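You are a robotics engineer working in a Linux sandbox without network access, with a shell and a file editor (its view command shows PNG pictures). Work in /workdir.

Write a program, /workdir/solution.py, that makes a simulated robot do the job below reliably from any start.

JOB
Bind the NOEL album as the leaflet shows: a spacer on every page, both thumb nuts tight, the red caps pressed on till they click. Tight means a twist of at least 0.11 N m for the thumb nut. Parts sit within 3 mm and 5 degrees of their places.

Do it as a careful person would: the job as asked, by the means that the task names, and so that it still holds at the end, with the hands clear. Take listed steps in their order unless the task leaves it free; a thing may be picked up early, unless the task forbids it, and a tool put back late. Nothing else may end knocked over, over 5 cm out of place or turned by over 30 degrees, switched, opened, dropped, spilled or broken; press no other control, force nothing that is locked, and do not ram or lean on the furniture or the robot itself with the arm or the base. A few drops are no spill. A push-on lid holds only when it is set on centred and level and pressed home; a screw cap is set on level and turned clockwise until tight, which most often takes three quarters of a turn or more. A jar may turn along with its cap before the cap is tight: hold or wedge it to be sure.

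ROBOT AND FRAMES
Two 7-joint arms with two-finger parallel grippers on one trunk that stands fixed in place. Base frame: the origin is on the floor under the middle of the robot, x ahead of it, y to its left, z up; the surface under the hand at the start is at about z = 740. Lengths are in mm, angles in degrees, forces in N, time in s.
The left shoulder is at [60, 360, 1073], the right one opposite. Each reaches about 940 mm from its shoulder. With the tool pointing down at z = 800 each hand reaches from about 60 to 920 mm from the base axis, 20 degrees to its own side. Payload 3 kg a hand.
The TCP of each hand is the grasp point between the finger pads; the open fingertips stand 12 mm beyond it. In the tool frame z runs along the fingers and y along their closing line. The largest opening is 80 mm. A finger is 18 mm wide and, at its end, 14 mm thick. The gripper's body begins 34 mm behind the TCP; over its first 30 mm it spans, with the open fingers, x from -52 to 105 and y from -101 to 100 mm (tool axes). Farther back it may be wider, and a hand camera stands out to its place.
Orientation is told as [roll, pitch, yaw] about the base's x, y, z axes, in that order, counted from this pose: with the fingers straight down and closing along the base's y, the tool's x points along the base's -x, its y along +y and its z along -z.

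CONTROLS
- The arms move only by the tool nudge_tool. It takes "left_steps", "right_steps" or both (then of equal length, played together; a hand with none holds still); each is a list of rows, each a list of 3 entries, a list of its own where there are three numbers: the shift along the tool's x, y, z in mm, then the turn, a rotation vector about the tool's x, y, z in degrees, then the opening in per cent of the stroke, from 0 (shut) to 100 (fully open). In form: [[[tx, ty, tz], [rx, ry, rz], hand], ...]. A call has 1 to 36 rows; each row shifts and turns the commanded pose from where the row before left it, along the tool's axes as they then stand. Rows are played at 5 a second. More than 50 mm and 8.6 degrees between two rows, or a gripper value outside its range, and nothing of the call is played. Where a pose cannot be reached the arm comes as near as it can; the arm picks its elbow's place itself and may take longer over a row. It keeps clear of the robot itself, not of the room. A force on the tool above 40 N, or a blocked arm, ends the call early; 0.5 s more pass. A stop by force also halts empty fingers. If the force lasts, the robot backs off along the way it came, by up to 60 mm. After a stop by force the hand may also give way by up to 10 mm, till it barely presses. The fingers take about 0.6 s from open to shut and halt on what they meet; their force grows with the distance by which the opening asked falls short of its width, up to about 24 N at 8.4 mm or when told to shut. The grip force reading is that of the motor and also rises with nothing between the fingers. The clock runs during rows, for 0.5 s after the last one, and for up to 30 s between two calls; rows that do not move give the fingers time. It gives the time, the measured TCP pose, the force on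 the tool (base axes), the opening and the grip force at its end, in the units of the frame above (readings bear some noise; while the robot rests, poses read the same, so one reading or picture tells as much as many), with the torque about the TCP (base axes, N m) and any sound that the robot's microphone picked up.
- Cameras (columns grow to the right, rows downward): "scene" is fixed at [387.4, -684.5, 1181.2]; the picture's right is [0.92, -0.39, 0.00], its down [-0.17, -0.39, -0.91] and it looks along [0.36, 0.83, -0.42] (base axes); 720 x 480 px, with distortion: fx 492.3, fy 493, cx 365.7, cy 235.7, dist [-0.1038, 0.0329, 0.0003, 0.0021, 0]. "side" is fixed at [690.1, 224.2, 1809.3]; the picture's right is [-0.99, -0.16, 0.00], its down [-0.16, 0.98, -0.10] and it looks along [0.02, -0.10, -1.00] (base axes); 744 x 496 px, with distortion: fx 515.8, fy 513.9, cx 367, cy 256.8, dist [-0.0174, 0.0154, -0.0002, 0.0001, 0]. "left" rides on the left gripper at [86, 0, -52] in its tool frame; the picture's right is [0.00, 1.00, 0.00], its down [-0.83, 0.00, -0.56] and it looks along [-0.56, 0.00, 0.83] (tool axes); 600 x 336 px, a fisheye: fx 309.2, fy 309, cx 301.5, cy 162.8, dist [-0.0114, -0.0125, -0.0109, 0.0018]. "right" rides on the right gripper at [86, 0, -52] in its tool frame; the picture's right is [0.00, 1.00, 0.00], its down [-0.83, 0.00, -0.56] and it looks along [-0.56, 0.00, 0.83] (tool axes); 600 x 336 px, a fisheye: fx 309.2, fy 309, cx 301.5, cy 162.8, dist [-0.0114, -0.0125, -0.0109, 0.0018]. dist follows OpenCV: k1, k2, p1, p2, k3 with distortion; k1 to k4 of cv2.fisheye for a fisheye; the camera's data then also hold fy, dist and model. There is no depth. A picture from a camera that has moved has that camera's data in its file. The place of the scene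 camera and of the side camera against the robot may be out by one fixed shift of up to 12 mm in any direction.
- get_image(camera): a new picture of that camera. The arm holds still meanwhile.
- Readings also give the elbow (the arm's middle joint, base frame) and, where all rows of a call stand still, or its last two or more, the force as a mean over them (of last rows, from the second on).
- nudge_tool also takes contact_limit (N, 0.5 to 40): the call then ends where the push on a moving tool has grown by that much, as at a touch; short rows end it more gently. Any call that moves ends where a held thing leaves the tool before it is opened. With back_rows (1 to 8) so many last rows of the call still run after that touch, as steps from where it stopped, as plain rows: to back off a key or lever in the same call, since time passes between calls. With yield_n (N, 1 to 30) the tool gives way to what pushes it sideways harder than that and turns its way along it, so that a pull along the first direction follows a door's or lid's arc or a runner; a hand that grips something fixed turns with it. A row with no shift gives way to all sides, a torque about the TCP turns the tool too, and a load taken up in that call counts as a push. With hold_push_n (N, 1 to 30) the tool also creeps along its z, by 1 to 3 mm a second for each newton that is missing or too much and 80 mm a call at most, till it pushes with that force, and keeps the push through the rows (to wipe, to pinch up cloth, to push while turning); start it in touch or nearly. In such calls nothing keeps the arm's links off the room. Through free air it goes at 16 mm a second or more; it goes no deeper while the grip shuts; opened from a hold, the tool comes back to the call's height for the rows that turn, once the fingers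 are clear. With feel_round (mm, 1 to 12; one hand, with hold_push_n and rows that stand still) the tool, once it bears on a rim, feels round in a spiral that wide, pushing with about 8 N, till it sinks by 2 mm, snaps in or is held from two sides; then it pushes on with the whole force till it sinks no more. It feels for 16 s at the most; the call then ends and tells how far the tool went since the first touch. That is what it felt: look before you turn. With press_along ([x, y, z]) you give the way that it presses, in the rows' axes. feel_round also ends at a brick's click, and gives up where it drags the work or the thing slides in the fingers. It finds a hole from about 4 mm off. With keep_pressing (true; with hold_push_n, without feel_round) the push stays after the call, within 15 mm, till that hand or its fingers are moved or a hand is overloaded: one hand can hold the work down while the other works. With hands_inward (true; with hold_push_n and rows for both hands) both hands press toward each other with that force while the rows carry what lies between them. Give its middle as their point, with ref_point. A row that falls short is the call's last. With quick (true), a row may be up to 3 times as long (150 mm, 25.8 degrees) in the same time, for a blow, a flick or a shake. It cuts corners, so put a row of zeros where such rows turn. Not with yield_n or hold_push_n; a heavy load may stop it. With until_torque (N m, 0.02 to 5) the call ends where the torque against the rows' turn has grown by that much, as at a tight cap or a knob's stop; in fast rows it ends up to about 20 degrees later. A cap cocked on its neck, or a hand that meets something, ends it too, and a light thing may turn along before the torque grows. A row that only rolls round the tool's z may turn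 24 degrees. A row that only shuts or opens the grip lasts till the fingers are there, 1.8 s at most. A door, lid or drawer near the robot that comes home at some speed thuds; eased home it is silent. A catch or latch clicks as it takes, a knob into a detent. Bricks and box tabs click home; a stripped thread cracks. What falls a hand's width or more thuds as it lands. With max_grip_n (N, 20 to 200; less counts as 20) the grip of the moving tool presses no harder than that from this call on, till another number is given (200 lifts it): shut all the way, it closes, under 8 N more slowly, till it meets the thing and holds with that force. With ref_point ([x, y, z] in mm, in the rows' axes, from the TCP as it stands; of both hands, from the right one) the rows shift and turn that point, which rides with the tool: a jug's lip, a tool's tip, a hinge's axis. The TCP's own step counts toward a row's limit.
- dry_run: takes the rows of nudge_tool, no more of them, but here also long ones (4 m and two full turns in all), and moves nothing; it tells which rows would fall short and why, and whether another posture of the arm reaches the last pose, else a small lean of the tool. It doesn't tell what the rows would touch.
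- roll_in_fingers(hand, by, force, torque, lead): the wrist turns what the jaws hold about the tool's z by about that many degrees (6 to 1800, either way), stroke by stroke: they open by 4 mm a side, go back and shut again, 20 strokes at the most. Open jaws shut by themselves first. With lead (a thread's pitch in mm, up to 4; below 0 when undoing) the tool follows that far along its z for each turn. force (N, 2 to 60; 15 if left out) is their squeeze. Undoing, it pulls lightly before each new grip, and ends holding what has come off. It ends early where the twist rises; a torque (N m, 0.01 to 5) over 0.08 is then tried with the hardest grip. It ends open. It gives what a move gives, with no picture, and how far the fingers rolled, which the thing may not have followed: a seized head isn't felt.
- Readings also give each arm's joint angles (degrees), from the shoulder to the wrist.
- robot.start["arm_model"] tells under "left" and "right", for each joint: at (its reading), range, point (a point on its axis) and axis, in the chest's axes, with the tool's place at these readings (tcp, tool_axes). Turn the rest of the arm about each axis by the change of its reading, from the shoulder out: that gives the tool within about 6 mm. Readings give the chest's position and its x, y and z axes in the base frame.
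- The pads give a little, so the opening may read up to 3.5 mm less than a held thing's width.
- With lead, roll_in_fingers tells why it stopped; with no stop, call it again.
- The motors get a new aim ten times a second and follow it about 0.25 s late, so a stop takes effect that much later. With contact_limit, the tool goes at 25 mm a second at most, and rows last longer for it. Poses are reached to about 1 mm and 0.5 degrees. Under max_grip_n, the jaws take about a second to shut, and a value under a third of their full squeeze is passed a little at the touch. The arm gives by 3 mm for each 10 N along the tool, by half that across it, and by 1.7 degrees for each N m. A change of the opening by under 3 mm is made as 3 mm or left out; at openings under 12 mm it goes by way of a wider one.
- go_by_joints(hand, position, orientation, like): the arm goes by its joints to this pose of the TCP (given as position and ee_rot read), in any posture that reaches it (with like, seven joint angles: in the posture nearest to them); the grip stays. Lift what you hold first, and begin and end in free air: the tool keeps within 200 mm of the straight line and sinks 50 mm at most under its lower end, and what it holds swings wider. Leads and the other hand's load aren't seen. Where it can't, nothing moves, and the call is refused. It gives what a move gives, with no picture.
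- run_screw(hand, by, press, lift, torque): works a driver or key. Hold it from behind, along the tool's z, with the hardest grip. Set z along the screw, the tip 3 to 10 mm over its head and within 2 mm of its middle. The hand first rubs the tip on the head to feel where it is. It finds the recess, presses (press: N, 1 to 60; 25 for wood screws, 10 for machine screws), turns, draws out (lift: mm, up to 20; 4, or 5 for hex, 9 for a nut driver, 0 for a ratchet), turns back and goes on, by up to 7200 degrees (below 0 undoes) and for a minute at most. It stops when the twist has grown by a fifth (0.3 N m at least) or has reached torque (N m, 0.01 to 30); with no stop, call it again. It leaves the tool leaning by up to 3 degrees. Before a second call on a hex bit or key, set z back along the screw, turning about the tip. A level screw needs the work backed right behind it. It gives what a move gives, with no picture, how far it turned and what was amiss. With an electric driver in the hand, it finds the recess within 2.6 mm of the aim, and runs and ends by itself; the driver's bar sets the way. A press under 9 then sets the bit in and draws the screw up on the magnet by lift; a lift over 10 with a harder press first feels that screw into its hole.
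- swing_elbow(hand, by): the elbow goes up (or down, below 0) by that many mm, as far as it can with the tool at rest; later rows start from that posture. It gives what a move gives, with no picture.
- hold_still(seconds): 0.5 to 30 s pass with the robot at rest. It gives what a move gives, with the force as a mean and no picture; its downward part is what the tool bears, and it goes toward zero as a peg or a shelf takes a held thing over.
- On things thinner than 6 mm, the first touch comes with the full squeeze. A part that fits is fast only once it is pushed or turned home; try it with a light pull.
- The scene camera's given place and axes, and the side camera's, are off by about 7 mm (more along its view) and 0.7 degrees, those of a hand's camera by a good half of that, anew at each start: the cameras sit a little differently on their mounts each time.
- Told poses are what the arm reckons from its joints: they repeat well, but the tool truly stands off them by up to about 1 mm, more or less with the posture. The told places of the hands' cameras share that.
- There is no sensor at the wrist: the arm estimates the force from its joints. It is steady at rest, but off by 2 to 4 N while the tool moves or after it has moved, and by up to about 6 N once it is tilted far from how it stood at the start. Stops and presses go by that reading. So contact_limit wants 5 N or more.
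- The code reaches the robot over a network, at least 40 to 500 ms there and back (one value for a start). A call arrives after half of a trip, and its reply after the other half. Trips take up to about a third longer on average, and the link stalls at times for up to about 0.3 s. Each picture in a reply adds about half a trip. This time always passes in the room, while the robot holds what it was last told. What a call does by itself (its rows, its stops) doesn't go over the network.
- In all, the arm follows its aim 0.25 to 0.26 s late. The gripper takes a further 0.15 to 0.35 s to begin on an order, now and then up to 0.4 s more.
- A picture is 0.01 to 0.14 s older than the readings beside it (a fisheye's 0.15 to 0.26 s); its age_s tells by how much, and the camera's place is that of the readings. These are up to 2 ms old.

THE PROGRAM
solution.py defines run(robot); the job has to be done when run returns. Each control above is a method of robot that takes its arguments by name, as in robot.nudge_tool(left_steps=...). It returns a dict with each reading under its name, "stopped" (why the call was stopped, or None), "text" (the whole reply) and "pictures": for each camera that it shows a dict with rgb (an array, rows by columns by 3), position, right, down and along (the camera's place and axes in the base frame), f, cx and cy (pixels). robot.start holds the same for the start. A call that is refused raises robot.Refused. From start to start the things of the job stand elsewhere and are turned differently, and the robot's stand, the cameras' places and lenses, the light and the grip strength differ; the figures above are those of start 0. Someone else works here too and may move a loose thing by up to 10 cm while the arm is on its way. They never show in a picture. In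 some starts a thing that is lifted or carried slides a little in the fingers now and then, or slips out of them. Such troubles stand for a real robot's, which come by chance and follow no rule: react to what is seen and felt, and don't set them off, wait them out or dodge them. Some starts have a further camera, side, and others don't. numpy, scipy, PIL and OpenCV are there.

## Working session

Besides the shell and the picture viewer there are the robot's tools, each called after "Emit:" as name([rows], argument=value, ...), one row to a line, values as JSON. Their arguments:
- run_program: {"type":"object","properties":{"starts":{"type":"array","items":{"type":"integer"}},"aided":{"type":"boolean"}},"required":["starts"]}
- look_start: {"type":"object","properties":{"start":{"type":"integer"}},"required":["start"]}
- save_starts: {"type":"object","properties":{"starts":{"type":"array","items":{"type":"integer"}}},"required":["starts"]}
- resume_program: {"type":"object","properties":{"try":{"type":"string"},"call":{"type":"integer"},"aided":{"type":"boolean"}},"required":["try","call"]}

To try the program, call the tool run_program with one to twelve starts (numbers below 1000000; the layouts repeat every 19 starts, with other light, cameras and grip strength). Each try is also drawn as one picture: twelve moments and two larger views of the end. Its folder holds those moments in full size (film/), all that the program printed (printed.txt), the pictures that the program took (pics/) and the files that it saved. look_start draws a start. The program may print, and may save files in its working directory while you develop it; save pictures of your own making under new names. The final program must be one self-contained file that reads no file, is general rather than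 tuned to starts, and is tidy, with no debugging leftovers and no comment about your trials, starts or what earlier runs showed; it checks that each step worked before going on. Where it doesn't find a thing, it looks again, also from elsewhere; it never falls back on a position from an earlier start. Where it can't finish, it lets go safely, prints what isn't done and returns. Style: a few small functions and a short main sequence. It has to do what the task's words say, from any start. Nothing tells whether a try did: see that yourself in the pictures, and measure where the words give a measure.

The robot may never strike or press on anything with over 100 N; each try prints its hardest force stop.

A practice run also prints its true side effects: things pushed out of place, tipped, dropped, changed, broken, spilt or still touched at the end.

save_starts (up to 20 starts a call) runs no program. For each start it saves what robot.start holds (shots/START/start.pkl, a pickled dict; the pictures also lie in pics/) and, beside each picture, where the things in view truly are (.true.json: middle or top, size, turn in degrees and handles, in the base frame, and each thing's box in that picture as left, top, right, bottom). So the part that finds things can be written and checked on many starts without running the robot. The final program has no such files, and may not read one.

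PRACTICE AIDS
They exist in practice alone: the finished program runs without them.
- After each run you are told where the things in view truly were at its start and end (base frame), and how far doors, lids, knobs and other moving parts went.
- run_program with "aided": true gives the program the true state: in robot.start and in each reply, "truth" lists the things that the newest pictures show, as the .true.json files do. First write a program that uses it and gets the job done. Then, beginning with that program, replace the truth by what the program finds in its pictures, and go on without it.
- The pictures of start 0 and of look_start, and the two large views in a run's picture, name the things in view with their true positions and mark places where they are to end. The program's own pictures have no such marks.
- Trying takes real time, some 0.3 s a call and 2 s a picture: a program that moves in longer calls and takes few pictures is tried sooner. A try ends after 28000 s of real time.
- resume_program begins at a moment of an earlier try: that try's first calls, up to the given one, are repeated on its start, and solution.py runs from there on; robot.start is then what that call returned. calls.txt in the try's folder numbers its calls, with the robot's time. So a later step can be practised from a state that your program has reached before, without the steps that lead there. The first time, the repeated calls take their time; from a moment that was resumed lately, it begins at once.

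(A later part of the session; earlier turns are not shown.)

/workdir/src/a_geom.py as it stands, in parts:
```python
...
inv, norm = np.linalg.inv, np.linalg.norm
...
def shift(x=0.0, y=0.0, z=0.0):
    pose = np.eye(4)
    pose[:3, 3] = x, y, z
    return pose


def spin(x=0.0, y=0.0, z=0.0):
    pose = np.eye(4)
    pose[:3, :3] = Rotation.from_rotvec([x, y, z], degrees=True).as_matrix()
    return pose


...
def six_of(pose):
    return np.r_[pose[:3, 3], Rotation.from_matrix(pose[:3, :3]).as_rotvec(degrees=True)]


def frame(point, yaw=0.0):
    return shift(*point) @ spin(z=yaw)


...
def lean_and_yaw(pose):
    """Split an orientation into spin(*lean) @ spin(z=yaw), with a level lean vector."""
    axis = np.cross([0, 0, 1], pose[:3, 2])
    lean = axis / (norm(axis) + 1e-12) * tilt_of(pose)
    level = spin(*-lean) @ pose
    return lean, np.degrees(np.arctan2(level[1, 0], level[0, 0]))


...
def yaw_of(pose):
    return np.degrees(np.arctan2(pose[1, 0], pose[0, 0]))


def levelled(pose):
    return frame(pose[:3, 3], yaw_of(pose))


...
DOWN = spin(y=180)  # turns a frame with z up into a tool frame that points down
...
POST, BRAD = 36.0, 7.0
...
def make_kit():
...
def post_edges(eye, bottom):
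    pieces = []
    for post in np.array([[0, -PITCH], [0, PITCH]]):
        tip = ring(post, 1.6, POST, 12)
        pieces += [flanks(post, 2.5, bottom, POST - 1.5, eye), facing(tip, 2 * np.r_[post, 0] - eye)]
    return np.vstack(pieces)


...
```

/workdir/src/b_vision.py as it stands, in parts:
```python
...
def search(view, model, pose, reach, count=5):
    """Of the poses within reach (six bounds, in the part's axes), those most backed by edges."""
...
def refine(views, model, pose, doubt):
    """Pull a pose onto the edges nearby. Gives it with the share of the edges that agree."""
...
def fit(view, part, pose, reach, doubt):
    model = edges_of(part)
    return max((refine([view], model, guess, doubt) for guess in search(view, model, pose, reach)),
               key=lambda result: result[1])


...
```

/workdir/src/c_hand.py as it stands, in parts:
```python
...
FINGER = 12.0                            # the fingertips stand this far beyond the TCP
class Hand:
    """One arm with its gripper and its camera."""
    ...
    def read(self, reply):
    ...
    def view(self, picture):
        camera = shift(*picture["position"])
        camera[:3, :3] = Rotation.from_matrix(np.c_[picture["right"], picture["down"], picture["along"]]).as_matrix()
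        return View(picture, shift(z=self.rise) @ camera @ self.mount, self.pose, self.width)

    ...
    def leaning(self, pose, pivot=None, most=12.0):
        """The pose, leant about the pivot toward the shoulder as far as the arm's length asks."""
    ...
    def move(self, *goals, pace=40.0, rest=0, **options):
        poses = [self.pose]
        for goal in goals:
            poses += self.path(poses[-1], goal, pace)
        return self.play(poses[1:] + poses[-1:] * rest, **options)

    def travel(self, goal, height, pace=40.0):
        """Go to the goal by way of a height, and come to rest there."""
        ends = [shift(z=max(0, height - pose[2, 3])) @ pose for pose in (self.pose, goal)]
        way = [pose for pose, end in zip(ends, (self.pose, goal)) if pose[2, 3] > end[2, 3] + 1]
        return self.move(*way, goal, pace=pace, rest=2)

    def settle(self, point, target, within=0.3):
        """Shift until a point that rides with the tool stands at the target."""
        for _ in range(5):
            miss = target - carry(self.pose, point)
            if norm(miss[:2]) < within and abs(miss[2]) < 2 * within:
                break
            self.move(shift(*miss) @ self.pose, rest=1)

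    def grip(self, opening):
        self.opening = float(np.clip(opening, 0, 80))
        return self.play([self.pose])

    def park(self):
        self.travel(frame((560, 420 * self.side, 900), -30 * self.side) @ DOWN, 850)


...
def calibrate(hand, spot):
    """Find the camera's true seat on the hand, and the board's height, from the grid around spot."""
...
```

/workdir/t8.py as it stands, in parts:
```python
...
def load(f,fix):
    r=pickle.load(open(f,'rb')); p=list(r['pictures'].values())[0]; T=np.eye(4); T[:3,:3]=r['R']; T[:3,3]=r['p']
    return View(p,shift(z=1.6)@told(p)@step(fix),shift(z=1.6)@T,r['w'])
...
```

```bash
cd /workdir; cat src/b_vision.py; cat src/c_hand.py
```

```text
# ------------------------------------------------------------------ seeing

class View:
    """A picture of a hand camera, with the poses of that camera and of its tool."""

    def __init__(self, picture, camera, tool, width):
        self.lens = picture
        self.rgb = picture["rgb"].astype(np.float32)
        self.camera, self.tool, self.gradients = camera, tool, {}
        rows, columns = self.rgb.shape[:2]
        self.clear = np.zeros((rows, columns), np.uint8)
        cv2.circle(self.clear, (columns // 2, rows // 2), int(1.02 * picture["f"]), 1, -1)
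        self.clear[:2] = self.clear[-2:] = self.clear[:, :2] = self.clear[:, -2:] = 0
        for side in (-1, 1):
            for xs, ys, zs in (((-10, 10), (-0.5, 15.5), (-9, 13)), ((-13, 13), (7, 29), (-45, -8))):
                corners = [(x, side * (width / 2 + y), z) for x in xs for y in ys for z in zs]
                hull = cv2.convexHull(self.project(carry(tool, corners)).astype(np.int32))
                cv2.fillConvexPoly(self.clear, hull, 0)

    def bend(self, angle):
        return angle * (1 + sum(k * angle ** (2 * i + 2) for i, k in enumerate(self.lens["dist"])))

    def project(self, points, camera=None):
        q = carry(inv(self.camera if camera is None else camera), points)
        r = np.hypot(q[..., 0], q[..., 1]) + 1e-9
        scale = self.bend(np.minimum(np.arctan2(r, q[..., 2]), 1.3)) / r
        return np.stack([self.lens["f"] * scale * q[..., 0] + self.lens["cx"],
                         self.lens["fy"] * scale * q[..., 1] + self.lens["cy"]], -1)

    def onto(self, pixels, height):
        """The points at a height that these pixels show."""
        xy = (np.asarray(pixels, float) - [self.lens["cx"], self.lens["cy"]]) / [self.lens["f"], self.lens["fy"]]
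        bent = angle = norm(xy, axis=-1, keepdims=True) + 1e-9
        for _ in range(6):
            angle = angle * bent / self.bend(angle)
        rays = np.concatenate([xy / bent * np.sin(angle), np.cos(angle)], -1) @ self.camera[:3, :3].T
        return self.camera[:3, 3] + rays * (height - self.camera[2, 3]) / rays[..., 2:]

    def sample(self, image, pixels, how=cv2.INTER_LINEAR):
        pixels = pixels.astype(np.float32)
        return cv2.remap(image, pixels[..., 0], pixels[..., 1], how)

    def sees(self, pixels):
        return self.sample(self.clear, np.atleast_3d(pixels.T).T, cv2.INTER_NEAREST).reshape(pixels.shape[:-1]) > 0

    def plan(self, pose, half, res):
        """The picture laid onto the xy plane of pose: image, where it is valid, and its points."""
        x, y = np.meshgrid(*[np.arange(-int(h / res), int(h / res) + 1) * res for h in half], indexing="ij")
        points = carry(pose, np.stack([x, y, 0 * x], -1))
        pixels = self.project(points)
        spread = res * self.lens["f"] / abs(self.camera[2, 3] - pose[2, 3])
        rgb = cv2.GaussianBlur(self.rgb, (0, 0), 0.35 * spread) if spread > 1.5 else self.rgb
        return self.sample(rgb, pixels), self.sees(pixels), points

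    def eye(self, pose):
        return carry(inv(pose), self.camera[:3, 3])

    def contrast(self, blur):
        """Colour gradients along columns and rows, relative to the brightness nearby."""
        if blur not in self.gradients:
            smooth = cv2.GaussianBlur(self.rgb, (0, 0), blur)
            level = cv2.GaussianBlur(self.rgb.mean(2), (0, 0), 5)[..., None] + 25
            self.gradients[blur] = [np.gradient(smooth, axis=axis) / level for axis in (1, 0)]
        return self.gradients[blur]


def edge_pixels(view, edges, pose):
    """Where edge points lie in the picture, and their normals there."""
    pixels = view.project(carry(pose, edges[:, :3]))
    along = view.project(carry(pose, edges[:, :3] + 0.1 * edges[:, 3:])) - pixels
    along /= norm(along, axis=1, keepdims=True) + 1e-9
    return pixels, along[:, ::-1] * [1, -1]


def edge_strength(view, contrast, pixels, normals):
    """The colour step across the normals, less a part of the step along them."""
    gu, gv = (view.sample(g, pixels) for g in contrast)
    nu, nv = normals[..., :1], normals[..., 1:]
    return np.maximum(norm(gu * nu + gv * nv, axis=-1) - 0.7 * norm(gu * nv - gv * nu, axis=-1), 0)


def search(view, model, pose, reach, count=5):
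    """Of the poses within reach (six bounds, in the part's axes), those most backed by edges."""
    edges = model(view.eye(pose))
    pixels, normals = edge_pixels(view, edges, pose)
    near = view.sees(pixels)
    if near.sum() < 12:
        return [pose]
    keep = np.flatnonzero(near)[::1 + near.sum() // 260]
    points, normals, contrast = edges[keep, :3], normals[keep], view.contrast(1.5)
    grain = 3.0 * norm(view.eye(pose)) / view.lens["f"]
    strides = [grain] * 3 + [np.degrees(grain / np.percentile(norm(points, axis=1), 70))] * 3
    axes = [np.linspace(-r, r, 2 * int(np.ceil(r / s)) + 1) for r, s in zip(reach, strides)]
    shifts, scores = np.array(list(itertools.product(*axes[:3]))), []
    for turn in itertools.product(*axes[3:]):
        pixels = view.project(carry(pose, carry(spin(*turn), points) + shifts[:, None]))
        strength = edge_strength(view, contrast, pixels, normals) * view.sees(pixels)
        scores.append((strength / (strength + 0.03)).mean(1))
    scores = np.array(scores).T.reshape([len(axis) for axis in axes])
    tops = np.argwhere(scores == ndimage.maximum_filter(scores, 3))
    tops = tops[np.argsort(-scores[tuple(tops.T)])[:count]]
    return [pose @ step([axis[i] for axis, i in zip(axes, top)]) for top in tops]


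def refine(views, model, pose, doubt):
    """Pull a pose onto the edges nearby. Gives it with the share of the edges that agree."""
    start, offsets = pose, np.arange(-7, 7.1, 0.25)
    contrasts = [view.contrast(0.9) for view in views]
    prior = np.diag(1 / np.square(doubt))
    for blur in (2.5, 1.8, 1.2, 0.8, 0.6):
        slopes, peaks = [], []
        for view, contrast in zip(views, contrasts):
            edges = model(view.eye(pose))
            edges = edges[view.sees(view.project(carry(pose, edges[:, :3])))]
            if len(edges) < 12:
                return start, 0.0
            pixels, normals = edge_pixels(view, edges, pose)
            moved = [view.project(carry(pose @ step(d), edges[:, :3])) - pixels for d in 0.01 * np.eye(6)]
            slopes.append(np.stack([(m * normals).sum(1) for m in moved], 1) / 0.01)
            s = edge_strength(view, contrast, pixels[:, None] + offsets[:, None] * normals[:, None], normals[:, None])
            s = ndimage.gaussian_filter1d(s, 1.5, axis=1)
            peaks.append((s == ndimage.maximum_filter1d(s, 7, axis=1)) * s ** 2 / (s ** 2 + 0.025 ** 2))
        slopes, peaks, change = np.vstack(slopes), np.vstack(peaks), np.zeros(6)
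        for _ in range(8):
            pull = peaks * np.exp(-0.5 * ((offsets - (slopes @ change)[:, None]) / blur) ** 2)
            total = pull.sum(1)
            weight, target = total / (total + 0.25), pull @ offsets / (total + 1e-9)
            change = np.linalg.solve(slopes.T @ (weight[:, None] * slopes) / 4 + prior,
                                     slopes.T @ (weight * target) / 4 - prior @ six_of(inv(start) @ pose))
        pose = pose @ step(change)
    agree = peaks * np.exp(-0.5 * (offsets - (slopes @ change)[:, None]) ** 2)
    return pose, float(agree.max(1).mean())


def fit(view, part, pose, reach, doubt):
    model = edges_of(part)
    return max((refine([view], model, guess, doubt) for guess in search(view, model, pose, reach)),
               key=lambda result: result[1])


def blueness(image):
    return np.log((image[..., 2] + 8) / (image[..., 0] + 8))


def crossings(view, pose):
    """Points near pose where two lines of the board's grid cross; pose gives their direction."""
    res = 0.5
    image, valid, points = view.plan(pose, (110, 110), res)
    grey = np.log(image.sum(2) + 10)
    across = -ndimage.gaussian_filter(grey, (1.6, 8), order=(2, 0))
    along = -ndimage.gaussian_filter(grey, (8, 1.6), order=(0, 2))
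    bare = ndimage.minimum_filter(valid & (blueness(cv2.blur(image, (5, 5))) > 0.04), 25, mode="constant")
    both = np.minimum(across, along)
    found = []
    for i, j in np.argwhere((both == ndimage.maximum_filter(both, 31)) & (both > 0.003) & bare):
        peak = [(a - c) / (2 * (a - 2 * b + c) - 1e-9) for a, b, c in (across[i - 1:i + 2, j], along[i, j - 1:j + 2])]
        if max(np.abs(peak)) < 1.5:
            found.append(points[i, j] + pose[:3, :2] @ peak * res)
    return np.array(found).reshape(-1, 3)


def match(view, part, centre, half, count=1):
    """Rough poses of a flat part near centre, best first, with their likeness to its sketch."""
    res = 2.0 if part.photo or not part.holes else 1.5
    template = cv2.GaussianBlur(sketch(part, res, 7 if part.holes else 14), (0, 0), 0.7)
    image, valid, points = view.plan(frame(centre), (half, half), res)
    image[~valid] = np.median(image[valid], 0) if valid.any() else 0
    size, middle = image.shape[0], (np.array(template.shape[:2]) - 1) / 2
    found = []
    for yaw in range(0, 180, 5):
        turn = cv2.getRotationMatrix2D(((size - 1) / 2,) * 2, -yaw, 1)
        turned = cv2.warpAffine(image, turn, (size, size), borderMode=cv2.BORDER_REPLICATE)
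        for flip in (0, 180):
            likeness = cv2.matchTemplate(turned, template[::-1, ::-1].copy() if flip else template, cv2.TM_CCOEFF_NORMED)
            for _ in range(count + 1):
                _, best, _, (j, i) = cv2.minMaxLoc(likeness)
                cv2.circle(likeness, (j, i), int(20 / res), -1, -1)
                x, y = (np.array([i, j]) + middle - (size - 1) / 2) * res
                found.append((best, frame(centre, yaw) @ shift(x, y) @ spin(z=flip)))
    kept = []
    for likeness, pose in sorted(found, key=lambda f: -f[0]):
        if all(norm(pose[:2, 3] - other[:2, 3]) > 22 for _, other in kept):
            kept.append((likeness, pose))
        if len(kept) == count:
            break
    return [(likeness, pose @ shift(-part.middle)) for likeness, pose in kept]


# ------------------------------------------------------------------ the hands

ARM, WRIST, OFFSET = 719.4, 207.0, 88.0  # shoulder to wrist; wrist to TCP along and across the tool
FINGER = 12.0                            # the fingertips stand this far beyond the TCP


class Hand:
    """One arm with its gripper and its camera."""

    def __init__(self, robot, name):
        self.robot, self.name = robot, name
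        self.side = 1 if name == "left" else -1
        self.shoulder = np.add(robot.start["chest position"], robot.start["arm_model"][name]["point"][0])
        self.mount, self.rise = np.eye(4), 0.0
        self.opening, self.roll = 80.0, 0.0
        self.read(robot.start)

    def read(self, reply):
        self.reply = reply
        pose = shift(*reply[self.name + "_position"])
        pose[:3, :3] = Rotation.from_euler("xyz", reply[self.name + "_ee_rot"], degrees=True).as_matrix()
        self.pose = shift(z=self.rise) @ pose @ DOWN
        self.width = reply[self.name + "_width"]
        self.force = np.array(reply[self.name + "_force"])
        return reply["stopped"]

    def view(self, picture):
        camera = shift(*picture["position"])
        camera[:3, :3] = Rotation.from_matrix(np.c_[picture["right"], picture["down"], picture["along"]]).as_matrix()
        return View(picture, shift(z=self.rise) @ camera @ self.mount, self.pose, self.width)

    def look(self):
        return self.view(self.robot.get_image(camera=self.name)["pictures"][self.name])

    def heading(self, point):
        """The direction from the shoulder to a point."""
        return np.degrees(np.arctan2(point[1] - self.shoulder[1], point[0] - self.shoulder[0]))

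    def twist(self, pose):
        """How far the last joint stands from the middle of its range, which is 164 either way."""
        return wrap(lean_and_yaw(pose @ DOWN)[1] - self.heading(pose[:3, 3]) + 45 * self.side)

    def slack(self, pose):
        """By how much the arm is longer than this pose needs."""
        to_shoulder = self.shoulder + [0, 0, self.rise] - carry(pose, [0, 0, -WRIST])
        along = to_shoulder @ pose[:3, 2]
        return ARM - np.hypot(along, np.sqrt(to_shoulder @ to_shoulder - along ** 2) - OFFSET)

    def can(self, pose):
        return self.slack(pose) >= 6 and abs(self.twist(pose)) <= 156

    def leaning(self, pose, pivot=None, most=12.0):
        """The pose, leant about the pivot toward the shoulder as far as the arm's length asks."""
        pivot = pose[:3, 3] if pivot is None else pivot
        axis = carry(spin(z=self.heading(pivot)), [0, -1, 0])
        for angle in np.arange(0, most + 0.1, 0.25):
            leant = about(pivot, spin(*axis * angle)) @ pose
            if self.slack(leant) >= 6:
                break
        return leant

    def path(self, start, goal, pace):
        """Poses on a straight line, turning the way that the wrist allows."""
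        (lean0, yaw0), (lean1, _) = lean_and_yaw(start @ DOWN), lean_and_yaw(goal @ DOWN)
        turn = (self.twist(goal) + self.heading(goal[:3, 3])) - (self.twist(start) + self.heading(start[:3, 3]))
        way = goal[:3, 3] - start[:3, 3]
        count = int(np.ceil(max(norm(way) / pace, np.hypot(turn, norm(lean1 - lean0)) / 7.5, 1e-6)))
        shares = np.arange(1, count + 1) / count
        if count > 2:
            shares = np.r_[0.4 / count, shares[:-1], 1 - 0.4 / count, 1]
        return [shift(*start[:3, 3] + s * way) @ spin(*lean0 + s * (lean1 - lean0)) @ spin(z=yaw0 + s * turn) @ DOWN
                for s in shares]

    def play(self, poses, **options):
        """Run through the poses. Gives the reason if that ended early."""
        poses = [self.pose] + list(poses)
        sixes = [six_of(inv(a) @ b).round(3).tolist() for a, b in zip(poses, poses[1:])]
        rows = [[six[:3], six[3:], self.opening / 0.8] for six in sixes]
        for i in range(0, len(rows), 36):
            if self.read(self.robot.nudge_tool(**{self.name + "_steps": rows[i:i + 36]}, **options)):
                break
        return self.reply["stopped"]

    def move(self, *goals, pace=40.0, rest=0, **options):
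        poses = [self.pose]
        for goal in goals:
            poses += self.path(poses[-1], goal, pace)
        return self.play(poses[1:] + poses[-1:] * rest, **options)

    def travel(self, goal, height, pace=40.0):
        """Go to the goal by way of a height, and come to rest there."""
        ends = [shift(z=max(0, height - pose[2, 3])) @ pose for pose in (self.pose, goal)]
        way = [pose for pose, end in zip(ends, (self.pose, goal)) if pose[2, 3] > end[2, 3] + 1]
        return self.move(*way, goal, pace=pace, rest=2)

    def settle(self, point, target, within=0.3):
        """Shift until a point that rides with the tool stands at the target."""
        for _ in range(5):
            miss = target - carry(self.pose, point)
            if norm(miss[:2]) < within and abs(miss[2]) < 2 * within:
                break
            self.move(shift(*miss) @ self.pose, rest=1)

    def grip(self, opening):
        self.opening = float(np.clip(opening, 0, 80))
        return self.play([self.pose])

    def park(self):
        self.travel(frame((560, 420 * self.side, 900), -30 * self.side) @ DOWN, 850)


def find_board(views):
    """The middle of the blue board, turned along its length."""
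    votes = 0
    for view in views:
        image, valid, points = view.plan(frame((750, 0, BOARD_TOP)), (400, 800), 4)
        blue = blueness(cv2.blur(image, (3, 3)))
        limit = np.mean(np.percentile(blue[valid], [50, 95]))
        votes = votes + valid * np.where(blue > limit, 1.0, -0.6) / (norm(points - view.camera[:3, 3], axis=2) / 400) ** 2
    best = []
    for yaw in range(-135, -44, 3):
        shape = cv2.boxPoints(((120, 120), (BOARD_SIZE[1] / 4, BOARD_SIZE[0] / 4), -yaw))
        kernel = cv2.fillConvexPoly(np.zeros((241, 241), np.float32), shape.astype(np.int32), 1)
        score = cv2.filter2D(np.clip(votes, -1, 1).astype(np.float32), -1, kernel, borderType=cv2.BORDER_CONSTANT)
        best.append((score.max(), tuple(points.reshape(-1, 3)[score.argmax()]), yaw))
    return frame(*max(best)[1:])


def calibrate(hand, spot):
    """Find the camera's true seat on the hand, and the board's height, from the grid around spot."""
    sightings, lattice, guess = [], spot, np.zeros(12)

    def misses(x):
        return np.concatenate([(view.project(carry(lattice @ step(x[6:]), nodes), view.camera @ step(x[:6])) - pixels).ravel()
                               for view, nodes, pixels in sightings] + [x * [0.1, 0.1, 0.1, 1, 1, 1, 0, 0, 0.02, 3, 3, 0]])

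    for turn, pitch in ((0, 0), (45, 25), (90, 0), (135, -10), (170, 25)):
        goal = frame(spot[:3, 3] + [0, 0, 85], hand.heading(spot[:3, 3]) - hand.side * turn) @ spin(y=pitch) @ DOWN
        hand.travel(goal, 830)
        told = hand.look()
        view = View(told.lens, told.camera @ step(guess[:6]), told.tool, hand.width)
        points = crossings(view, lattice @ step(guess[6:]))
        if len(points) < 8:
            continue
        if not sightings:
            lattice = first_lattice(view, points, lattice)
        pixels = view.project(points)
        local = carry(inv(lattice @ step(guess[6:])), view.onto(pixels, (lattice @ step(guess[6:]))[2, 3]))
        phase = np.angle(np.exp(2j * np.pi * local / GRID).mean(0)) * GRID / (2 * np.pi)
        sightings.append((told, np.round((local - phase) / GRID) * GRID * [1, 1, 0], pixels))
        result = optimize.least_squares(misses, guess, loss="cauchy", f_scale=0.7)
        guess = result.x
    if len(sightings) < 4 or np.median(np.abs(result.fun)) > 0.6:
        raise Trouble(f"the {hand.name} camera could not be calibrated")
    hand.mount = hand.mount @ step(guess[:6])
    hand.rise += BOARD_TOP - (lattice @ step(guess[6:]))[2, 3]
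    hand.read(hand.reply)
    return yaw_of(lattice @ step(guess[6:]))


def first_lattice(view, points, rough):
    """The grid's height, direction and one of its crossings, from the steps between crossings."""
    steps = (points[:, None] - points)[..., :2].reshape(-1, 2)
    steps = steps[np.abs(norm(steps, axis=1) / GRID - 1) < 0.22]
    if len(steps) < 8:
        raise Trouble("the board's grid is not in view")
    eye = view.camera[:3, 3]
    points = eye + (points - eye) * GRID / np.median(norm(steps, axis=1))
    yaw = yaw_of(rough) + np.median(wrap(4 * (np.degrees(np.arctan2(steps[:, 1], steps[:, 0])) - yaw_of(rough)))) / 4
    pose = frame(points.mean(0), yaw)
    phase = np.angle(np.exp(2j * np.pi * carry(inv(pose), points) / GRID).mean(0))
    return pose @ shift(*phase[:2] * GRID / (2 * np.pi))
```

View /workdir/start0/pics/000_scene.png

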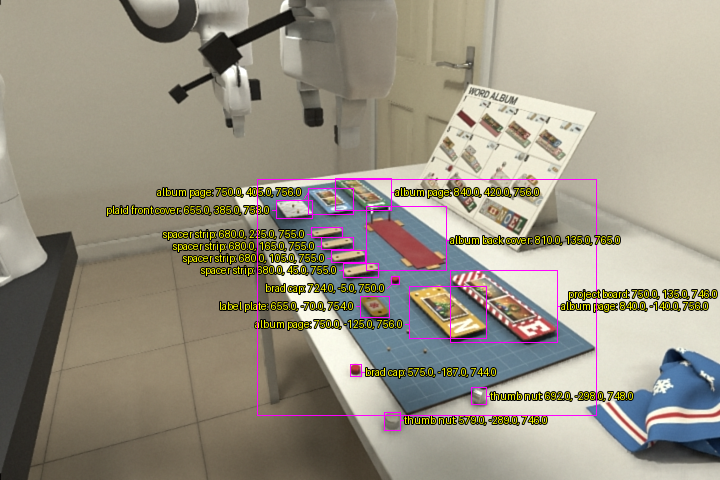

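```bash
cd /workdir; cat t8.py; echo ------; cat t6.py; echo -----; cat sheet.py; echo ----; cat src/base0.py; echo ----; cat src/e2.py; ls shots/0 shots/0/* runs/006_start0
```

```text
import pickle,time,sys
exec(open('src/a_geom.py').read()); exec(open('src/b_vision.py').read())
np.set_printoptions(precision=2,suppress=True,linewidth=170)
def told(p):
    T=np.eye(4); A=np.array([p['right'],p['down'],p['along']],float).T; u,_,vt=np.linalg.svd(A); T[:3,:3]=u@vt; T[:3,3]=p['position']; return T
def load(f,fix):
    r=pickle.load(open(f,'rb')); p=list(r['pictures'].values())[0]; T=np.eye(4); T[:3,:3]=r['R']; T[:3,3]=r['p']
    return View(p,shift(z=1.6)@told(p)@step(fix),shift(z=1.6)@T,r['w'])
def draw(v,model,pose,s=2):
    im=cv2.resize(np.clip(v.rgb*(0.6+0.4*v.clear[...,None])/np.percentile(v.rgb,97),0,1)**0.7*255,None,fx=s,fy=s,interpolation=cv2.INTER_CUBIC).clip(0,255).astype(np.uint8)
    for u in v.project(carry(pose,model(v.eye(pose))[:,:3])): cv2.circle(im,tuple(((u+0.5)*s-0.5).round().astype(int)),1,(255,0,255),-1)
    return im
def desc(T): return np.r_[T[:3,3],lean_and_yaw(T)[0][:2],lean_and_yaw(T)[1]]
if __name__=='__main__':
    back,pages,spacers,cover,label=make_kit(); fix=np.load('v/fix.npy')
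    for f,part,p in [('003_start0/L2',pages[0],(840,522,756)),('003_start0/L3',cover,(655,423,756)),('003_start0/L4',spacers[0],(680,225,757)),('004_start0/S0',spacers[0],(680,225,757)),('004_start0/G0',pages[0],(840,522,756))]+[(f'004_start0/P{i}',back,(810,239,748)) for i in range(6)]:
        v=load(f'runs/{f}.pkl',fix); t=time.time()
        T,q=fit(v,part,frame(p,-90)@step([3,-2,0,0,0,1.5]),(6,6,0,0,0,3),(5,5,2,1,1,3)); print(f,desc(T),round(q,2),round(time.time()-t,2))
    for f,part,p in [('S1',spacers[0],(0,0,-5)),('S2',spacers[0],(0,0,-5)),('S3',spacers[0],(0,0,-5)),('G1',pages[0],(-42,0,-6)),('G2',pages[0],(-42,0,-6)),('G3',pages[0],(-42,0,-6)),('G4',pages[0],(-42,0,-6))]:
        v=load(f'runs/004_start0/{f}.pkl',fix); t=time.time()
        T,q=fit(v,part,v.tool@DOWN@frame(p),(5,1.5,4,0,4,0),(5,1,3,1,3,1)); print(f,six_of(inv(v.tool@DOWN)@T),round(q,2),round(time.time()-t,2))
    for s in range(0):
        from t6 import things
        y0=[t['centre'][1] for t in things(s) if t['name']=='project board']; y0=y0[0] if y0 else 35
        d=pickle.load(open(f'shots/{s}/start.pkl','rb')); out=[]; t=time.time()
        for cam,part,x,y in [('left',back,810,104),('left',pages[0],840,387),('right',pages[1],840,-189),('left',pages[2],750,340),('right',pages[3],750,-206),('left',cover,655,288),('right',label,655,-205),('left',spacers[0],680,90)]:
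            p=d['pictures'][cam]; v=View(p,told(p),frame(d[cam+'_position'])@DOWN,80)
            m=match(v,part,(730,y0+(230 if cam=='left' else -230),756),300 if part is not back else 380,2 if part.name!='spacer' else 5)
            e=[norm(T[:2,3]-[x,y0+y]) for _,T in m]; k=int(np.argmin(e))
            out.append('%s%.2f/%.2f'%('' if e[k]<15 and (k==0 or part.name=='spacer') else 'BAD%d(%d)'%(k,e[k]),m[0][0],m[-1][0]))
        print(s,*out,round(time.time()-t,1))
------
from vis0 import *
import json,glob,collections
np.set_printoptions(precision=2,suppress=True,linewidth=150)
def startview(s,cam):
    d=pickle.load(open(f'shots/{s}/start.pkl','rb')); v=View.__new__(View); v.pic=d['pictures'][cam]; v.rgb=v.pic['rgb']; v.set(np.zeros(6)); return v
def things(s):
    seen=[]
    for f in glob.glob(f'shots/{s}/pics/*.true.json'):
        for t in json.load(open(f))['things']: seen.append(t)
    return seen
if __name__=='__main__':
  ims=[]
  for s in range(19):
    y0=[t['centre'][1] for t in things(s) if t['name']=='project board']; y0=y0[0] if y0 else 35
    row=[]
    for cam,c in(('right',y0-200),('left',y0+200)):
        v=startview(s,cam); im,_=v.plan((730,c),(190,280),750,2.4); row.append(im)
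    ims.append(np.hstack(row))
  ims.append(ims[0]*0)
  cv2.imwrite('v/a.png',np.vstack([np.hstack(ims[i:i+4]) for i in range(0,20,4)])[...,::-1])
-----
import cv2,sys,numpy as np,pickle
def load(f):
    if f.endswith('.pkl'):
        r=pickle.load(open(f,'rb')); return list(r['pictures'].values())[0]['rgb'][...,::-1].copy()
    return cv2.imread(f)
if __name__=='__main__':
    out,cols,scale=sys.argv[1],int(sys.argv[2]),float(sys.argv[3])
    ims=[]
    for f in sys.argv[4:]:
        im=cv2.resize(load(f),None,fx=scale,fy=scale,interpolation=cv2.INTER_CUBIC if scale>=1 else cv2.INTER_AREA)
        cv2.putText(im,f.split('/')[-1][:-4],(5,14),0,0.5,(0,255,255),1); ims.append(im)
    h=max(i.shape[0] for i in ims); w=max(i.shape[1] for i in ims)
    ims=[cv2.copyMakeBorder(i,0,h-i.shape[0],0,w-i.shape[1],0) for i in ims]
    while len(ims)%cols: ims.append(ims[0]*0)
    cv2.imwrite(out,np.vstack([np.hstack(ims[i:i+cols]) for i in range(0,len(ims),cols)]))
----
import numpy as np, cv2, pickle, time
from scipy.spatial.transform import Rotation as Rot
DOWN = np.diag([-1., 1., -1.])
def rot(rpy): return Rot.from_euler('xyz', rpy, degrees=True).as_matrix() @ DOWN
class Arm:
    def __init__(s, robot, name):
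        s.robot, s.name = robot, name
        s.take(robot.start); s.grip = min(100, s.width/0.8)
    def take(s, r):
        n = s.name; s.r = r
        s.p = np.array(r[n+'_position'], float); s.R = rot(r[n+'_ee_rot'])
        s.f = np.array(r[n+'_force'], float); s.width = r[n+'_width']; s.m=np.array(r[n+'_moment'])
        return r
    def rows(s, p, R, grip, step=45, turn=8, p0=None, R0=None):
        p0 = s.p if p0 is None else p0; R0 = s.R if R0 is None else R0
        d = np.array(p, float) - p0; rv = Rot.from_matrix(R0.T @ R).as_rotvec()
        n = max(1, int(np.ceil(max(np.linalg.norm(d)/step, np.degrees(np.linalg.norm(rv))/turn))))
        out = []
        for i in range(n):
            Ri = R0 @ Rot.from_rotvec(rv*i/n).as_matrix()
            out.append([(Ri.T @ d/n).tolist(), np.degrees(rv/n).tolist(), float(grip)])
        return out
    def nudge(s, rows, **k):
        return s.take(s.robot.nudge_tool(**{s.name+'_steps': rows}, **k))
    def go(s, p, R=None, grip=None, step=45, turn=8, **k):
        if grip is not None: s.grip = grip
        rows = s.rows(p, s.R if R is None else R, s.grip, step, turn)
        for i in range(0, len(rows), 36):
            r = s.nudge(rows[i:i+36], **k)
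            if r['stopped']: break
        return r
    def pic(s, tag=None):
        r = s.robot.get_image(camera=s.name); r['p']=s.p; r['R']=s.R; r['w']=s.width
        if tag:
            pickle.dump(r, open(tag+'.pkl','wb'))
        return r['pictures'][s.name]
----
def run(robot):
    L, R = Arm(robot,'left'), Arm(robot,'right')
    def show(A,t=''):
        r=A.r; print(t,A.p,r[A.name+'_ee_rot'],A.f,A.m,A.width,r[A.name+'_grasp_force'],r['stopped'],r[A.name+'_joint angles'][3], r['time'])
    R.go([550,-400,950], rot([0,0,0]))
    for i,(p,o) in enumerate([([700,200,850],[0,0,0]),([700,200,830],[0,0,45]),([700,200,830],[0,0,90]),([700,200,830],[0,0,-45]),([700,200,830],[0,0,-90]),([700,200,830],[0,0,-135]),([700,200,830],[0,0,-180]),
         ([700,200,830],[0,25,-180]),([700,200,830],[0,25,-90]),([700,200,830],[0,25,0]),([700,200,830],[20,0,0]),([700,200,830],[-20,0,0]),([700,200,830],[0,-20,0])]):
        if i==3: L.go(p,rot([0,0,0]))
        L.go(p, rot(o)); L.pic(f'C{i}')
    # posts from several sides
    for i,(p,o) in enumerate([([810,225,815],[0,0,-90]),([810,195,815],[0,0,-90]),([810,160,815],[0,0,-90]),([810,239,815],[0,0,-180]),([810,239,815],[0,0,-90]),([810,239,815],[0,0,0])]):
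        L.go(p, rot(o)); L.pic(f'P{i}'); show(L,'P')
    # commanded vs measured
    L.go([730,280,800], rot([0,0,-90])); show(L,'a')
    for k in range(3):
        L.nudge([[[0,0,0],[0,0,0],100]]); show(L,'zero')
    for k in range(3):
        L.go([730,280,800], rot([0,0,-90])); show(L,'again')
    L.nudge([[[0.3,0,0],[0,0,0],100]]); show(L,'0.3')
    L.nudge([[[0.3,0,0],[0,0,0],100]]); show(L,'0.3')
    L.go([690,285,770], rot([0,0,-90]),grip=0); show(L,'b'); L.pic('closed')
    L.go([690,285,750], step=2, contact_limit=5); show(L,'touch'); print(L.r['text'])
    r=robot.hold_still(seconds=0.5); L.take(r); show(L,'hold')
    L.go([690,285,800],grip=100)
    # reach
    for x in (830,845,855,860,865,870):
        L.go([x,340,800], rot([0,0,-90])); show(L,'reach %d'%x)
    print(L.r['text'][-400:])
    print(robot.dry_run(left_steps=L.rows([880,340,800],L.R,100))['text'])
    # lift spacer and pages
    L.go([680,225,800], rot([0,0,-90])); L.go([680,225,800], rot([0,0,-90])); L.go([680,225,762],step=10); show(L,'at spacer'); L.pic('S0')
    L.go(L.p,grip=0); show(L,'grip'); L.pic('S1')
    L.go([680,225,800],step=10); show(L,'lift');L.pic('S2')
    L.go([680,180,800],step=10); L.pic('S3')
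    L.go([680,225,800]); L.go([680,225,762.5],step=10); L.go(L.p,grip=100); L.go([680,225,810])
    L.go([840,480,810]); L.go([840,480,810]); L.go([840,480,761.5],step=10); show(L,'at L'); L.pic('G0')
    L.go(L.p,grip=0); show(L,'grip'); L.pic('G1')
    L.go([840,480,800],step=10); show(L,'lift');L.pic('G2')
    L.take(robot.hold_still(seconds=10)); L.pic('G3')
    L.go([760,400,840],step=20); L.pic('G4')
    print([t for t in L.r['truth'] if t['size'][0]>220 and 'page' in t['name']])
    robot.get_image(camera='scene')
    L.go([840,480,800],step=20);  L.go([840,480,762],step=10); L.go(L.p,grip=100); L.go([840,480,810])
shots/0/start.pkl

runs/006_start0:
calls.txt
film
film.png
pics
printed.txt
prof.pkl
solution.py

shots/0:
pics
start.pkl

shots/0/pics:
000_left.json
000_left.png
000_left.true.json
000_right.json
000_right.png
000_right.true.json
000_scene.json
000_scene.png
000_scene.true.json
000_side.json
000_side.png
000_side.true.json
```

```bash
cd /workdir; python3 - <<'E'
import json,glob
f=glob.glob('shots/0/**/*scene*.true.json',recursive=True)
print(f)
d=json.load(open(f[0]))
print(type(d))
for t in (d if isinstance(d,list) else d.get('things',d)):
    print(t)
E
```

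```text
['shots/0/pics/000_scene.true.json']
<class 'dict'>
{'name': 'album page', 'centre': [840.0, 420.0, 756.0], 'size': [228.0, 60.0, 6.0], 'yaw': -90.0, 'tilt': 0, 'foot_top_z': [753.0, 759.0], 'box': [335, 178, 391, 210]}
{'name': 'spacer strip', 'centre': [680.0, 225.0, 755.0], 'size': [24.0, 60.0, 4.0], 'yaw': -90.0, 'tilt': 0, 'foot_top_z': [753.0, 757.0], 'box': [311, 227, 342, 237]}
{'name': 'album page', 'centre': [840.0, -140.0, 756.0], 'size': [196.0, 60.0, 6.0], 'yaw': -90.0, 'tilt': 0, 'foot_top_z': [753.0, 759.0], 'box': [450, 270, 557, 342]}
{'name': 'spacer strip', 'centre': [680.0, 165.0, 755.0], 'size': [24.0, 60.0, 4.0], 'yaw': -90.0, 'tilt': 0, 'foot_top_z': [753.0, 757.0], 'box': [321, 237, 353, 249]}
{'name': 'album page', 'centre': [750.0, 405.0, 756.0], 'size': [164.0, 60.0, 6.0], 'yaw': -90.0, 'tilt': 0, 'foot_top_z': [753.0, 759.0], 'box': [308, 188, 353, 214]}
{'name': 'spacer strip', 'centre': [680.0, 105.0, 755.0], 'size': [24.0, 60.0, 4.0], 'yaw': -90.0, 'tilt': 0, 'foot_top_z': [753.0, 757.0], 'box': [331, 250, 365, 262]}
{'name': 'album page', 'centre': [750.0, -125.0, 756.0], 'size': [132.0, 60.0, 6.0], 'yaw': -90.0, 'tilt': 0, 'foot_top_z': [753.0, 759.0], 'box': [409, 286, 486, 338]}
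{'name': 'spacer strip', 'centre': [680.0, 45.0, 755.0], 'size': [24.0, 60.0, 4.0], 'yaw': -90.0, 'tilt': 0, 'foot_top_z': [753.0, 757.0], 'box': [343, 263, 378, 277]}
{'name': 'plaid front cover', 'centre': [655.0, 385.0, 758.0], 'size': [100.0, 60.0, 10.0], 'yaw': -90.0, 'tilt': 0, 'foot_top_z': [753.0, 763.0], 'box': [276, 200, 312, 218]}
{'name': 'label plate', 'centre': [655.0, -70.0, 754.0], 'size': [58.0, 28.0, 2.0], 'yaw': -90.0, 'tilt': 0, 'foot_top_z': [753.0, 755.0], 'box': [360, 296, 389, 317]}
{'name': 'thumb nut', 'centre': [692.0, -298.0, 748.0], 'size': [17.0, 17.0, 12.0], 'yaw': 28.0, 'tilt': 90, 'foot_top_z': [737.0, 760.0], 'box': [471, 387, 486, 404]}
{'name': 'brad cap', 'centre': [575.0, -187.0, 744.0], 'size': [14.0, 14.0, 9.0], 'yaw': 163.0, 'tilt': 0, 'foot_top_z': [740.0, 749.0], 'box': [350, 364, 361, 376]}
{'name': 'thumb nut', 'centre': [579.0, -289.0, 746.0], 'size': [17.0, 17.0, 12.0], 'yaw': -10.0, 'tilt': 0, 'foot_top_z': [740.0, 752.0], 'box': [384, 412, 400, 430]}
{'name': 'brad cap', 'centre': [724.0, -5.0, 750.0], 'size': [14.0, 14.0, 9.0], 'yaw': -113.0, 'tilt': 0, 'foot_top_z': [746.0, 755.0], 'box': [391, 276, 399, 284]}
{'name': 'project board', 'centre': [750.0, 135.0, 746.0], 'size': [840.0, 300.0, 13.0], 'yaw': -90.0, 'tilt': 0, 'foot_top_z': [740.0, 753.0], 'box': [257, 179, 596, 415]}
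{'name': 'album back cover', 'centre': [810.0, 135.0, 765.0], 'size': [232.0, 60.0, 38.0], 'yaw': -90.0, 'tilt': 0, 'foot_top_z': [746.0, 784.0], 'box': [366, 206, 446, 270]}
```

```bash
cd /workdir; cat > src/e5.py <<'E'

import pickle, time
np.set_printoptions(precision=2,suppress=True,linewidth=170)
SAFE=835
def desc(T): return np.r_[T[:3,3],lean_and_yaw(T)[0][:2],lean_and_yaw(T)[1]]
N=[0]
def keep(view,tag):
    N[0]+=1
    pickle.dump(dict(lens=view.lens,camera=view.camera,tool=view.tool,width=view.width),open(f'{N[0]:03d}_{tag}.pkl','wb'))
    return view
def look(h,tag):
    v=h.look(); v.width=h.width; return keep(v,tag)
def tr(h,name,size=None):
    return [(t['centre'],t['yaw'],t['tilt']) for t in h.reply.get('truth',[]) if name in t['name'] and (size is None or t['size'][0]==size)]
def pick(h,part,along,flip=0,width=60):
    def tool(): return levelled(part.pose)@shift(along,0,FINGER-part.thick-2.5)@spin(z=flip)@DOWN
    h.opening=min(80,width+16)
    h.travel(h.leaning(shift(z=30)@tool()),SAFE)
    v=look(h,'over'); part.pose,q=fit(v,part,part.pose,(6,6,0,0,0,3),(5,5,1.5,.5,.5,3)); print(part.name,'seen',desc(part.pose),round(q,2))
    g=h.leaning(tool())
    h.move(shift(z=14)@g,pace=15,rest=1); h.move(g,pace=5,rest=2); h.settle([0,0,0],g[:3,3])
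    h.grip(0); held=inv(h.pose)@part.pose; print(' width',h.width,h.reply['stopped'])
    h.move(shift(z=25)@h.pose,pace=10,rest=2)
    return in_hand(h,part,held)
def in_hand(h,part,held,v=None):
    v=v or look(h,'held'); pose,q=fit(v,part,h.pose@held,(3,1.5,3,0,3,0),(3,1,2,1,2,1))
    new=inv(h.pose)@pose; print(' in hand',six_of(inv(held)@new),round(q,2)); return new
def put(h,part,held,pose):
    g=pose@inv(held); h.travel(shift(z=20)@g,SAFE); h.move(shift(z=0.7)@g,pace=5,rest=2); h.grip(76); h.move(shift(z=30)@h.pose,pace=10); part.pose=pose
def stack(h,part,held,back,level,gap):
    seat=back.pose@shift(z=level+part.thick)
    over=back.pose@shift(z=POST+part.thick+5)
    h.travel(over@shift(26)@inv(held),SAFE)
    v=look(h,'posts'); held=in_hand(h,part,held,v)
    model=lambda eye:post_edges(eye,level+2)
    res=[refine([v],model,g,(3,3,1.5,.1,.1,1)) for g in search(v,model,back.pose,(3,3,0,0,0,0))]
    posts,q=max(res,key=lambda r:r[1]); print(' posts',desc(posts),round(q,2))
    tgt=frame(posts[:3,3],yaw_of(back.pose))
    over=tgt@shift(z=POST+part.thick+3)
    h.move(over@inv(held),pace=10,rest=2); h.settle(held[:3,3],over[:3,3],0.2); print(' miss',six_of(inv(over)@h.pose@held),h.force)
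    look(h,'aligned')
    s=h.move(shift(z=-7)@h.pose,pace=2,rest=2,contact_limit=8); print(' engage',s,six_of(inv(over)@h.pose@held),h.force)
    in_hand(h,part,held)
    end=level+part.thick+gap
    while True:
        z=(inv(tgt)@h.pose@held)[2,3]
        if z<end+0.6: break
        s=h.move(tgt@shift(z=max(end,z-10))@inv(held),pace=4,rest=1,contact_limit=10); print(' down',s,six_of(inv(tgt)@h.pose@held),h.force)
        if s: break
    h.grip(72); h.move(shift(z=35)@h.pose,pace=10,rest=2)
    v=look(h,'done'); p,q=fit(v,part,tgt@shift(z=level+part.thick),(1,1,4,0,0,0),(2,2,3,1,1,1)); print(' lies',six_of(inv(seat)@p),round(q,2),tr(h,part.name.split()[0]),h.reply['time'])
    part.pose=seat
    return level+part.thick
def run(robot):
    t0=time.time()
    L,R=Hand(robot,'left'),Hand(robot,'right'); y0=135
    back,pages,spacers,cover,label=make_kit()
    R.park(); print(calibrate(L,frame((690,285,746),-90)),six_of(L.mount),L.rise); L.park()
    print(calibrate(R,frame((735,-20,746),-90)),six_of(R.mount),R.rise,time.time()-t0); R.park()
    back.pose=frame((810,y0+104,748),-90)
    for p,(x,v) in zip(pages+[cover],[(840,285),(840,-275),(750,270),(750,-260),(655,250)]): p.pose=frame((x,y0+v,756),-90)@shift(-p.middle)
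    for p,v in zip(spacers,(90,-90,-30,30)): p.pose=frame((680,y0+v,757),-90)
    label.pose=frame((655,y0-205,755),-90)
    L.travel(frame((810,y0+104-60,810),-90)@DOWN,SAFE); v=look(L,'back'); back.pose,q=fit(v,back,back.pose,(6,6,0,0,0,3),(5,5,2,1,1,3)); print('back',desc(back.pose),q); back.pose=levelled(back.pose)
    level=0
    for i,(pg,sp) in enumerate(zip(pages,spacers)):
        if i in(1,3):
            L.park(); held=pick(R,pg,pg.middle-(30 if i==1 else 0),180)
            put(R,pg,held,frame((680,y0+(64 if i==1 else -15),760 if i==1 else 756),-90) if i==1 else frame((680,y0-60,756),-90)@shift(-pg.middle)); R.park()
        held=pick(L,pg,64 if i==1 else 46); level=stack(L,pg,held,back,level,2 if i==0 else 0.7)
        held=pick(L,sp,0); level=stack(L,sp,held,back,level,3.2)
    held=pick(L,cover,46); level=stack(L,cover,held,back,level,0.7)
    print(time.time()-t0)
    L.move(shift(z=30)@L.pose)
    pickle.dump(dict(L=(L.mount,L.rise),R=(R.mount,R.rise),back=back.pose),open('state.pkl','wb'))
E
cat src/a_geom.py src/b_vision.py src/c_hand.py src/e5.py > solution.py; python3 -c "import ast;ast.parse(open('solution.py').read())"
```

```text
(no output)
```

Emit:
run_program(starts=[0], aided=true)

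```text
start 0: the program ran to its end; ended at 512 s after 304 calls; force stops 8, the hardest at 66 N; side effects: none; picture: runs/007_start0/film.png
truly, at the start (base frame, mm): album page middle [840.0, 420.0, 756.0], turned -90.0 degrees; spacer strip middle [680.0, 225.0, 755.0], turned -90.0 degrees; album page middle [840.0, -140.0, 756.0], turned -90.0 degrees; spacer strip middle [680.0, 165.0, 755.0], turned -90.0 degrees; album page middle [750.0, 405.0, 756.0], turned -90.0 degrees; spacer strip middle [680.0, 105.0, 755.0], turned -90.0 degrees; album page middle [750.0, -125.0, 756.0], turned -90.0 degrees; spacer strip middle [680.0, 45.0, 755.0], turned -90.0 degrees; plaid front cover middle [655.0, 385.0, 758.0], turned -90.0 degrees; label plate middle [655.0, -70.0, 754.0], turned -90.0 degrees; thumb nut middle [692.0, -298.0, 748.0], turned 28.0 degrees; brad cap middle [575.0, -187.0, 744.0], turned 163.0 degrees; thumb nut middle [579.0, -289.0, 746.0], turned -10.0 degrees; brad cap middle [724.0, -5.0, 750.0], turned -113.0 degrees; project board middle [750.0, 135.0, 746.0], turned -90.0 degrees; album back cover middle [810.0, 135.0, 765.0], turned -90.0 degrees
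truly, at the end (base frame, mm): album page middle [814.0, 148.0, 752.0], turned -89.0 degrees; spacer strip middle [812.0, 250.0, 753.0], turned -89.0 degrees; album page middle [826.0, 175.0, 775.0], turned -87.0 degrees; spacer strip middle [817.0, 263.0, 804.0], turned -89.0 degrees; album page middle [822.0, 207.0, 787.0], turned -90.0 degrees; spacer strip middle [833.0, 314.0, 748.0], turned 79.0 degrees; album page middle [821.0, 216.0, 795.0], turned -89.0 degrees; spacer strip middle [821.0, 259.0, 790.0], turned -92.0 degrees; plaid front cover middle [813.0, 204.0, 801.0], turned -89.0 degrees; label plate middle [663.0, -62.0, 754.0], turned -89.0 degrees; thumb nut middle [692.0, -298.0, 748.0], turned 28.0 degrees; brad cap middle [575.0, -187.0, 744.0], turned 163.0 degrees; thumb nut middle [579.0, -289.0, 746.0], turned -10.0 degrees; brad cap middle [730.0, 5.0, 750.0], turned -112.0 degrees; album back cover middle [814.0, 147.0, 765.0], turned -89.0 degrees; project board middle [754.0, 145.0, 746.0], turned -89.0 degrees
e readings are from after the stop); the commanded pose is now the measured one [-1.12  2.58  4.37  3.55  0.65 -0.37] [-2.4  1.4  5.6]
 in hand [ 0.42 -0.2   5.    1.01  6.03  1.63] 0.5
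 down stopped in row 5 (left hand): the force on the tool changed by as much as was asked; the commanded pose now lies on the row's line, as far along as the tool got [-0.91  2.96 46.69  2.25  0.47 -0.16] [0.1 1.  3.1]
 lies [ 1.44 -0.52  1.96  0.4   0.34  1.17] 0.28 [([815.0, 141.0, 752.0], -90.0, 0), ([826.0, 167.0, 775.0], -87.0, 9), ([821.0, 200.0, 787.0], -91.0, 9), ([814.0, 181.0, 790.0], -89.0, 9)] 427.5
spacer seen [684.95 168.64 757.34  -0.06   0.04 -89.63] 0.95
 width 59.7 None
 in hand [ 0.29  0.16  0.05 -0.09  0.65 -0.1 ] 0.82
 in hand [ 0.69  0.36  0.71 -1.43 -0.33  0.87] 0.91
 posts [808.14 236.18 747.82   0.     0.   -90.16] 0.22
 miss [ 1.14  5.38 11.2   6.14 -0.77 -0.96] [0.1 1.5 6.7]
 engage stopped in row 6 (left hand): the force on the tool changed by as much as was asked; the commanded pose now lies on the row's line, as far along as the tool got [ 0.95  5.68 11.3   6.14 -0.87 -0.85] [0.6 0.8 4.4]
 in hand [ 2.92 -0.68  2.25 -0.46 -2.82  0.15] 0.47
 down stopped in row 5 (left hand): the force on the tool changed by as much as was asked; the commanded pose now lies on the row's line, as far along as the tool got [ 0.79  5.56 55.49  3.05 -0.3  -0.49] [ 2.  -0.1  3. ]
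 lies [ 2.99 -0.99  3.76  0.    0.07 -0.  ] 0.3 [([813.0, 250.0, 753.0], -89.0, 0), ([813.0, 233.0, 801.0], -90.0, 0), ([823.0, 265.0, 800.0], -89.0, 1), ([821.0, 258.0, 790.0], -92.0, 9)] 467.5
front cover seen [656.4  432.35 756.64  -0.1    0.08 -89.51] 0.84
 width 59.0 None
 in hand [ 0.12  0.83 -0.57  0.06  0.01 -0.  ] 0.89
 in hand [ 5.65  1.54 -0.25 -0.09  3.49 -0.79] 0.39
 posts [813.   241.02 747.26  -0.    -0.   -90.55] 0.42
 miss [ 1.6   1.76  4.43  3.   -0.98 -0.75] [ 4.5 -5.5 14.8]
 engage stopped in row 6 (left hand): the force on the tool changed by as much as was asked; the commanded pose now lies on the row's line, as far along as the tool got [ 1.5   1.27  4.63  3.1  -0.98 -0.74] [-0.2 -0.3  1.8]
 in hand [ 5.56 -1.1   1.52 -1.28  3.38  0.28] 0.33
 down stopped in row 4 (left hand): the force on the tool changed by as much as was asked; the commanded pose now lies on the row's line, as far along as the tool got [ 1.2   1.33 47.11  2.   -0.48 -0.52] [ 0.5 -0.1  1.5]
 lies [ 2.08 -0.82  2.83  0.04  0.64  0.37] 0.29 [([813.0, 204.0, 801.0], -89.0, 10)] 509.5
1023.4613516330719
```

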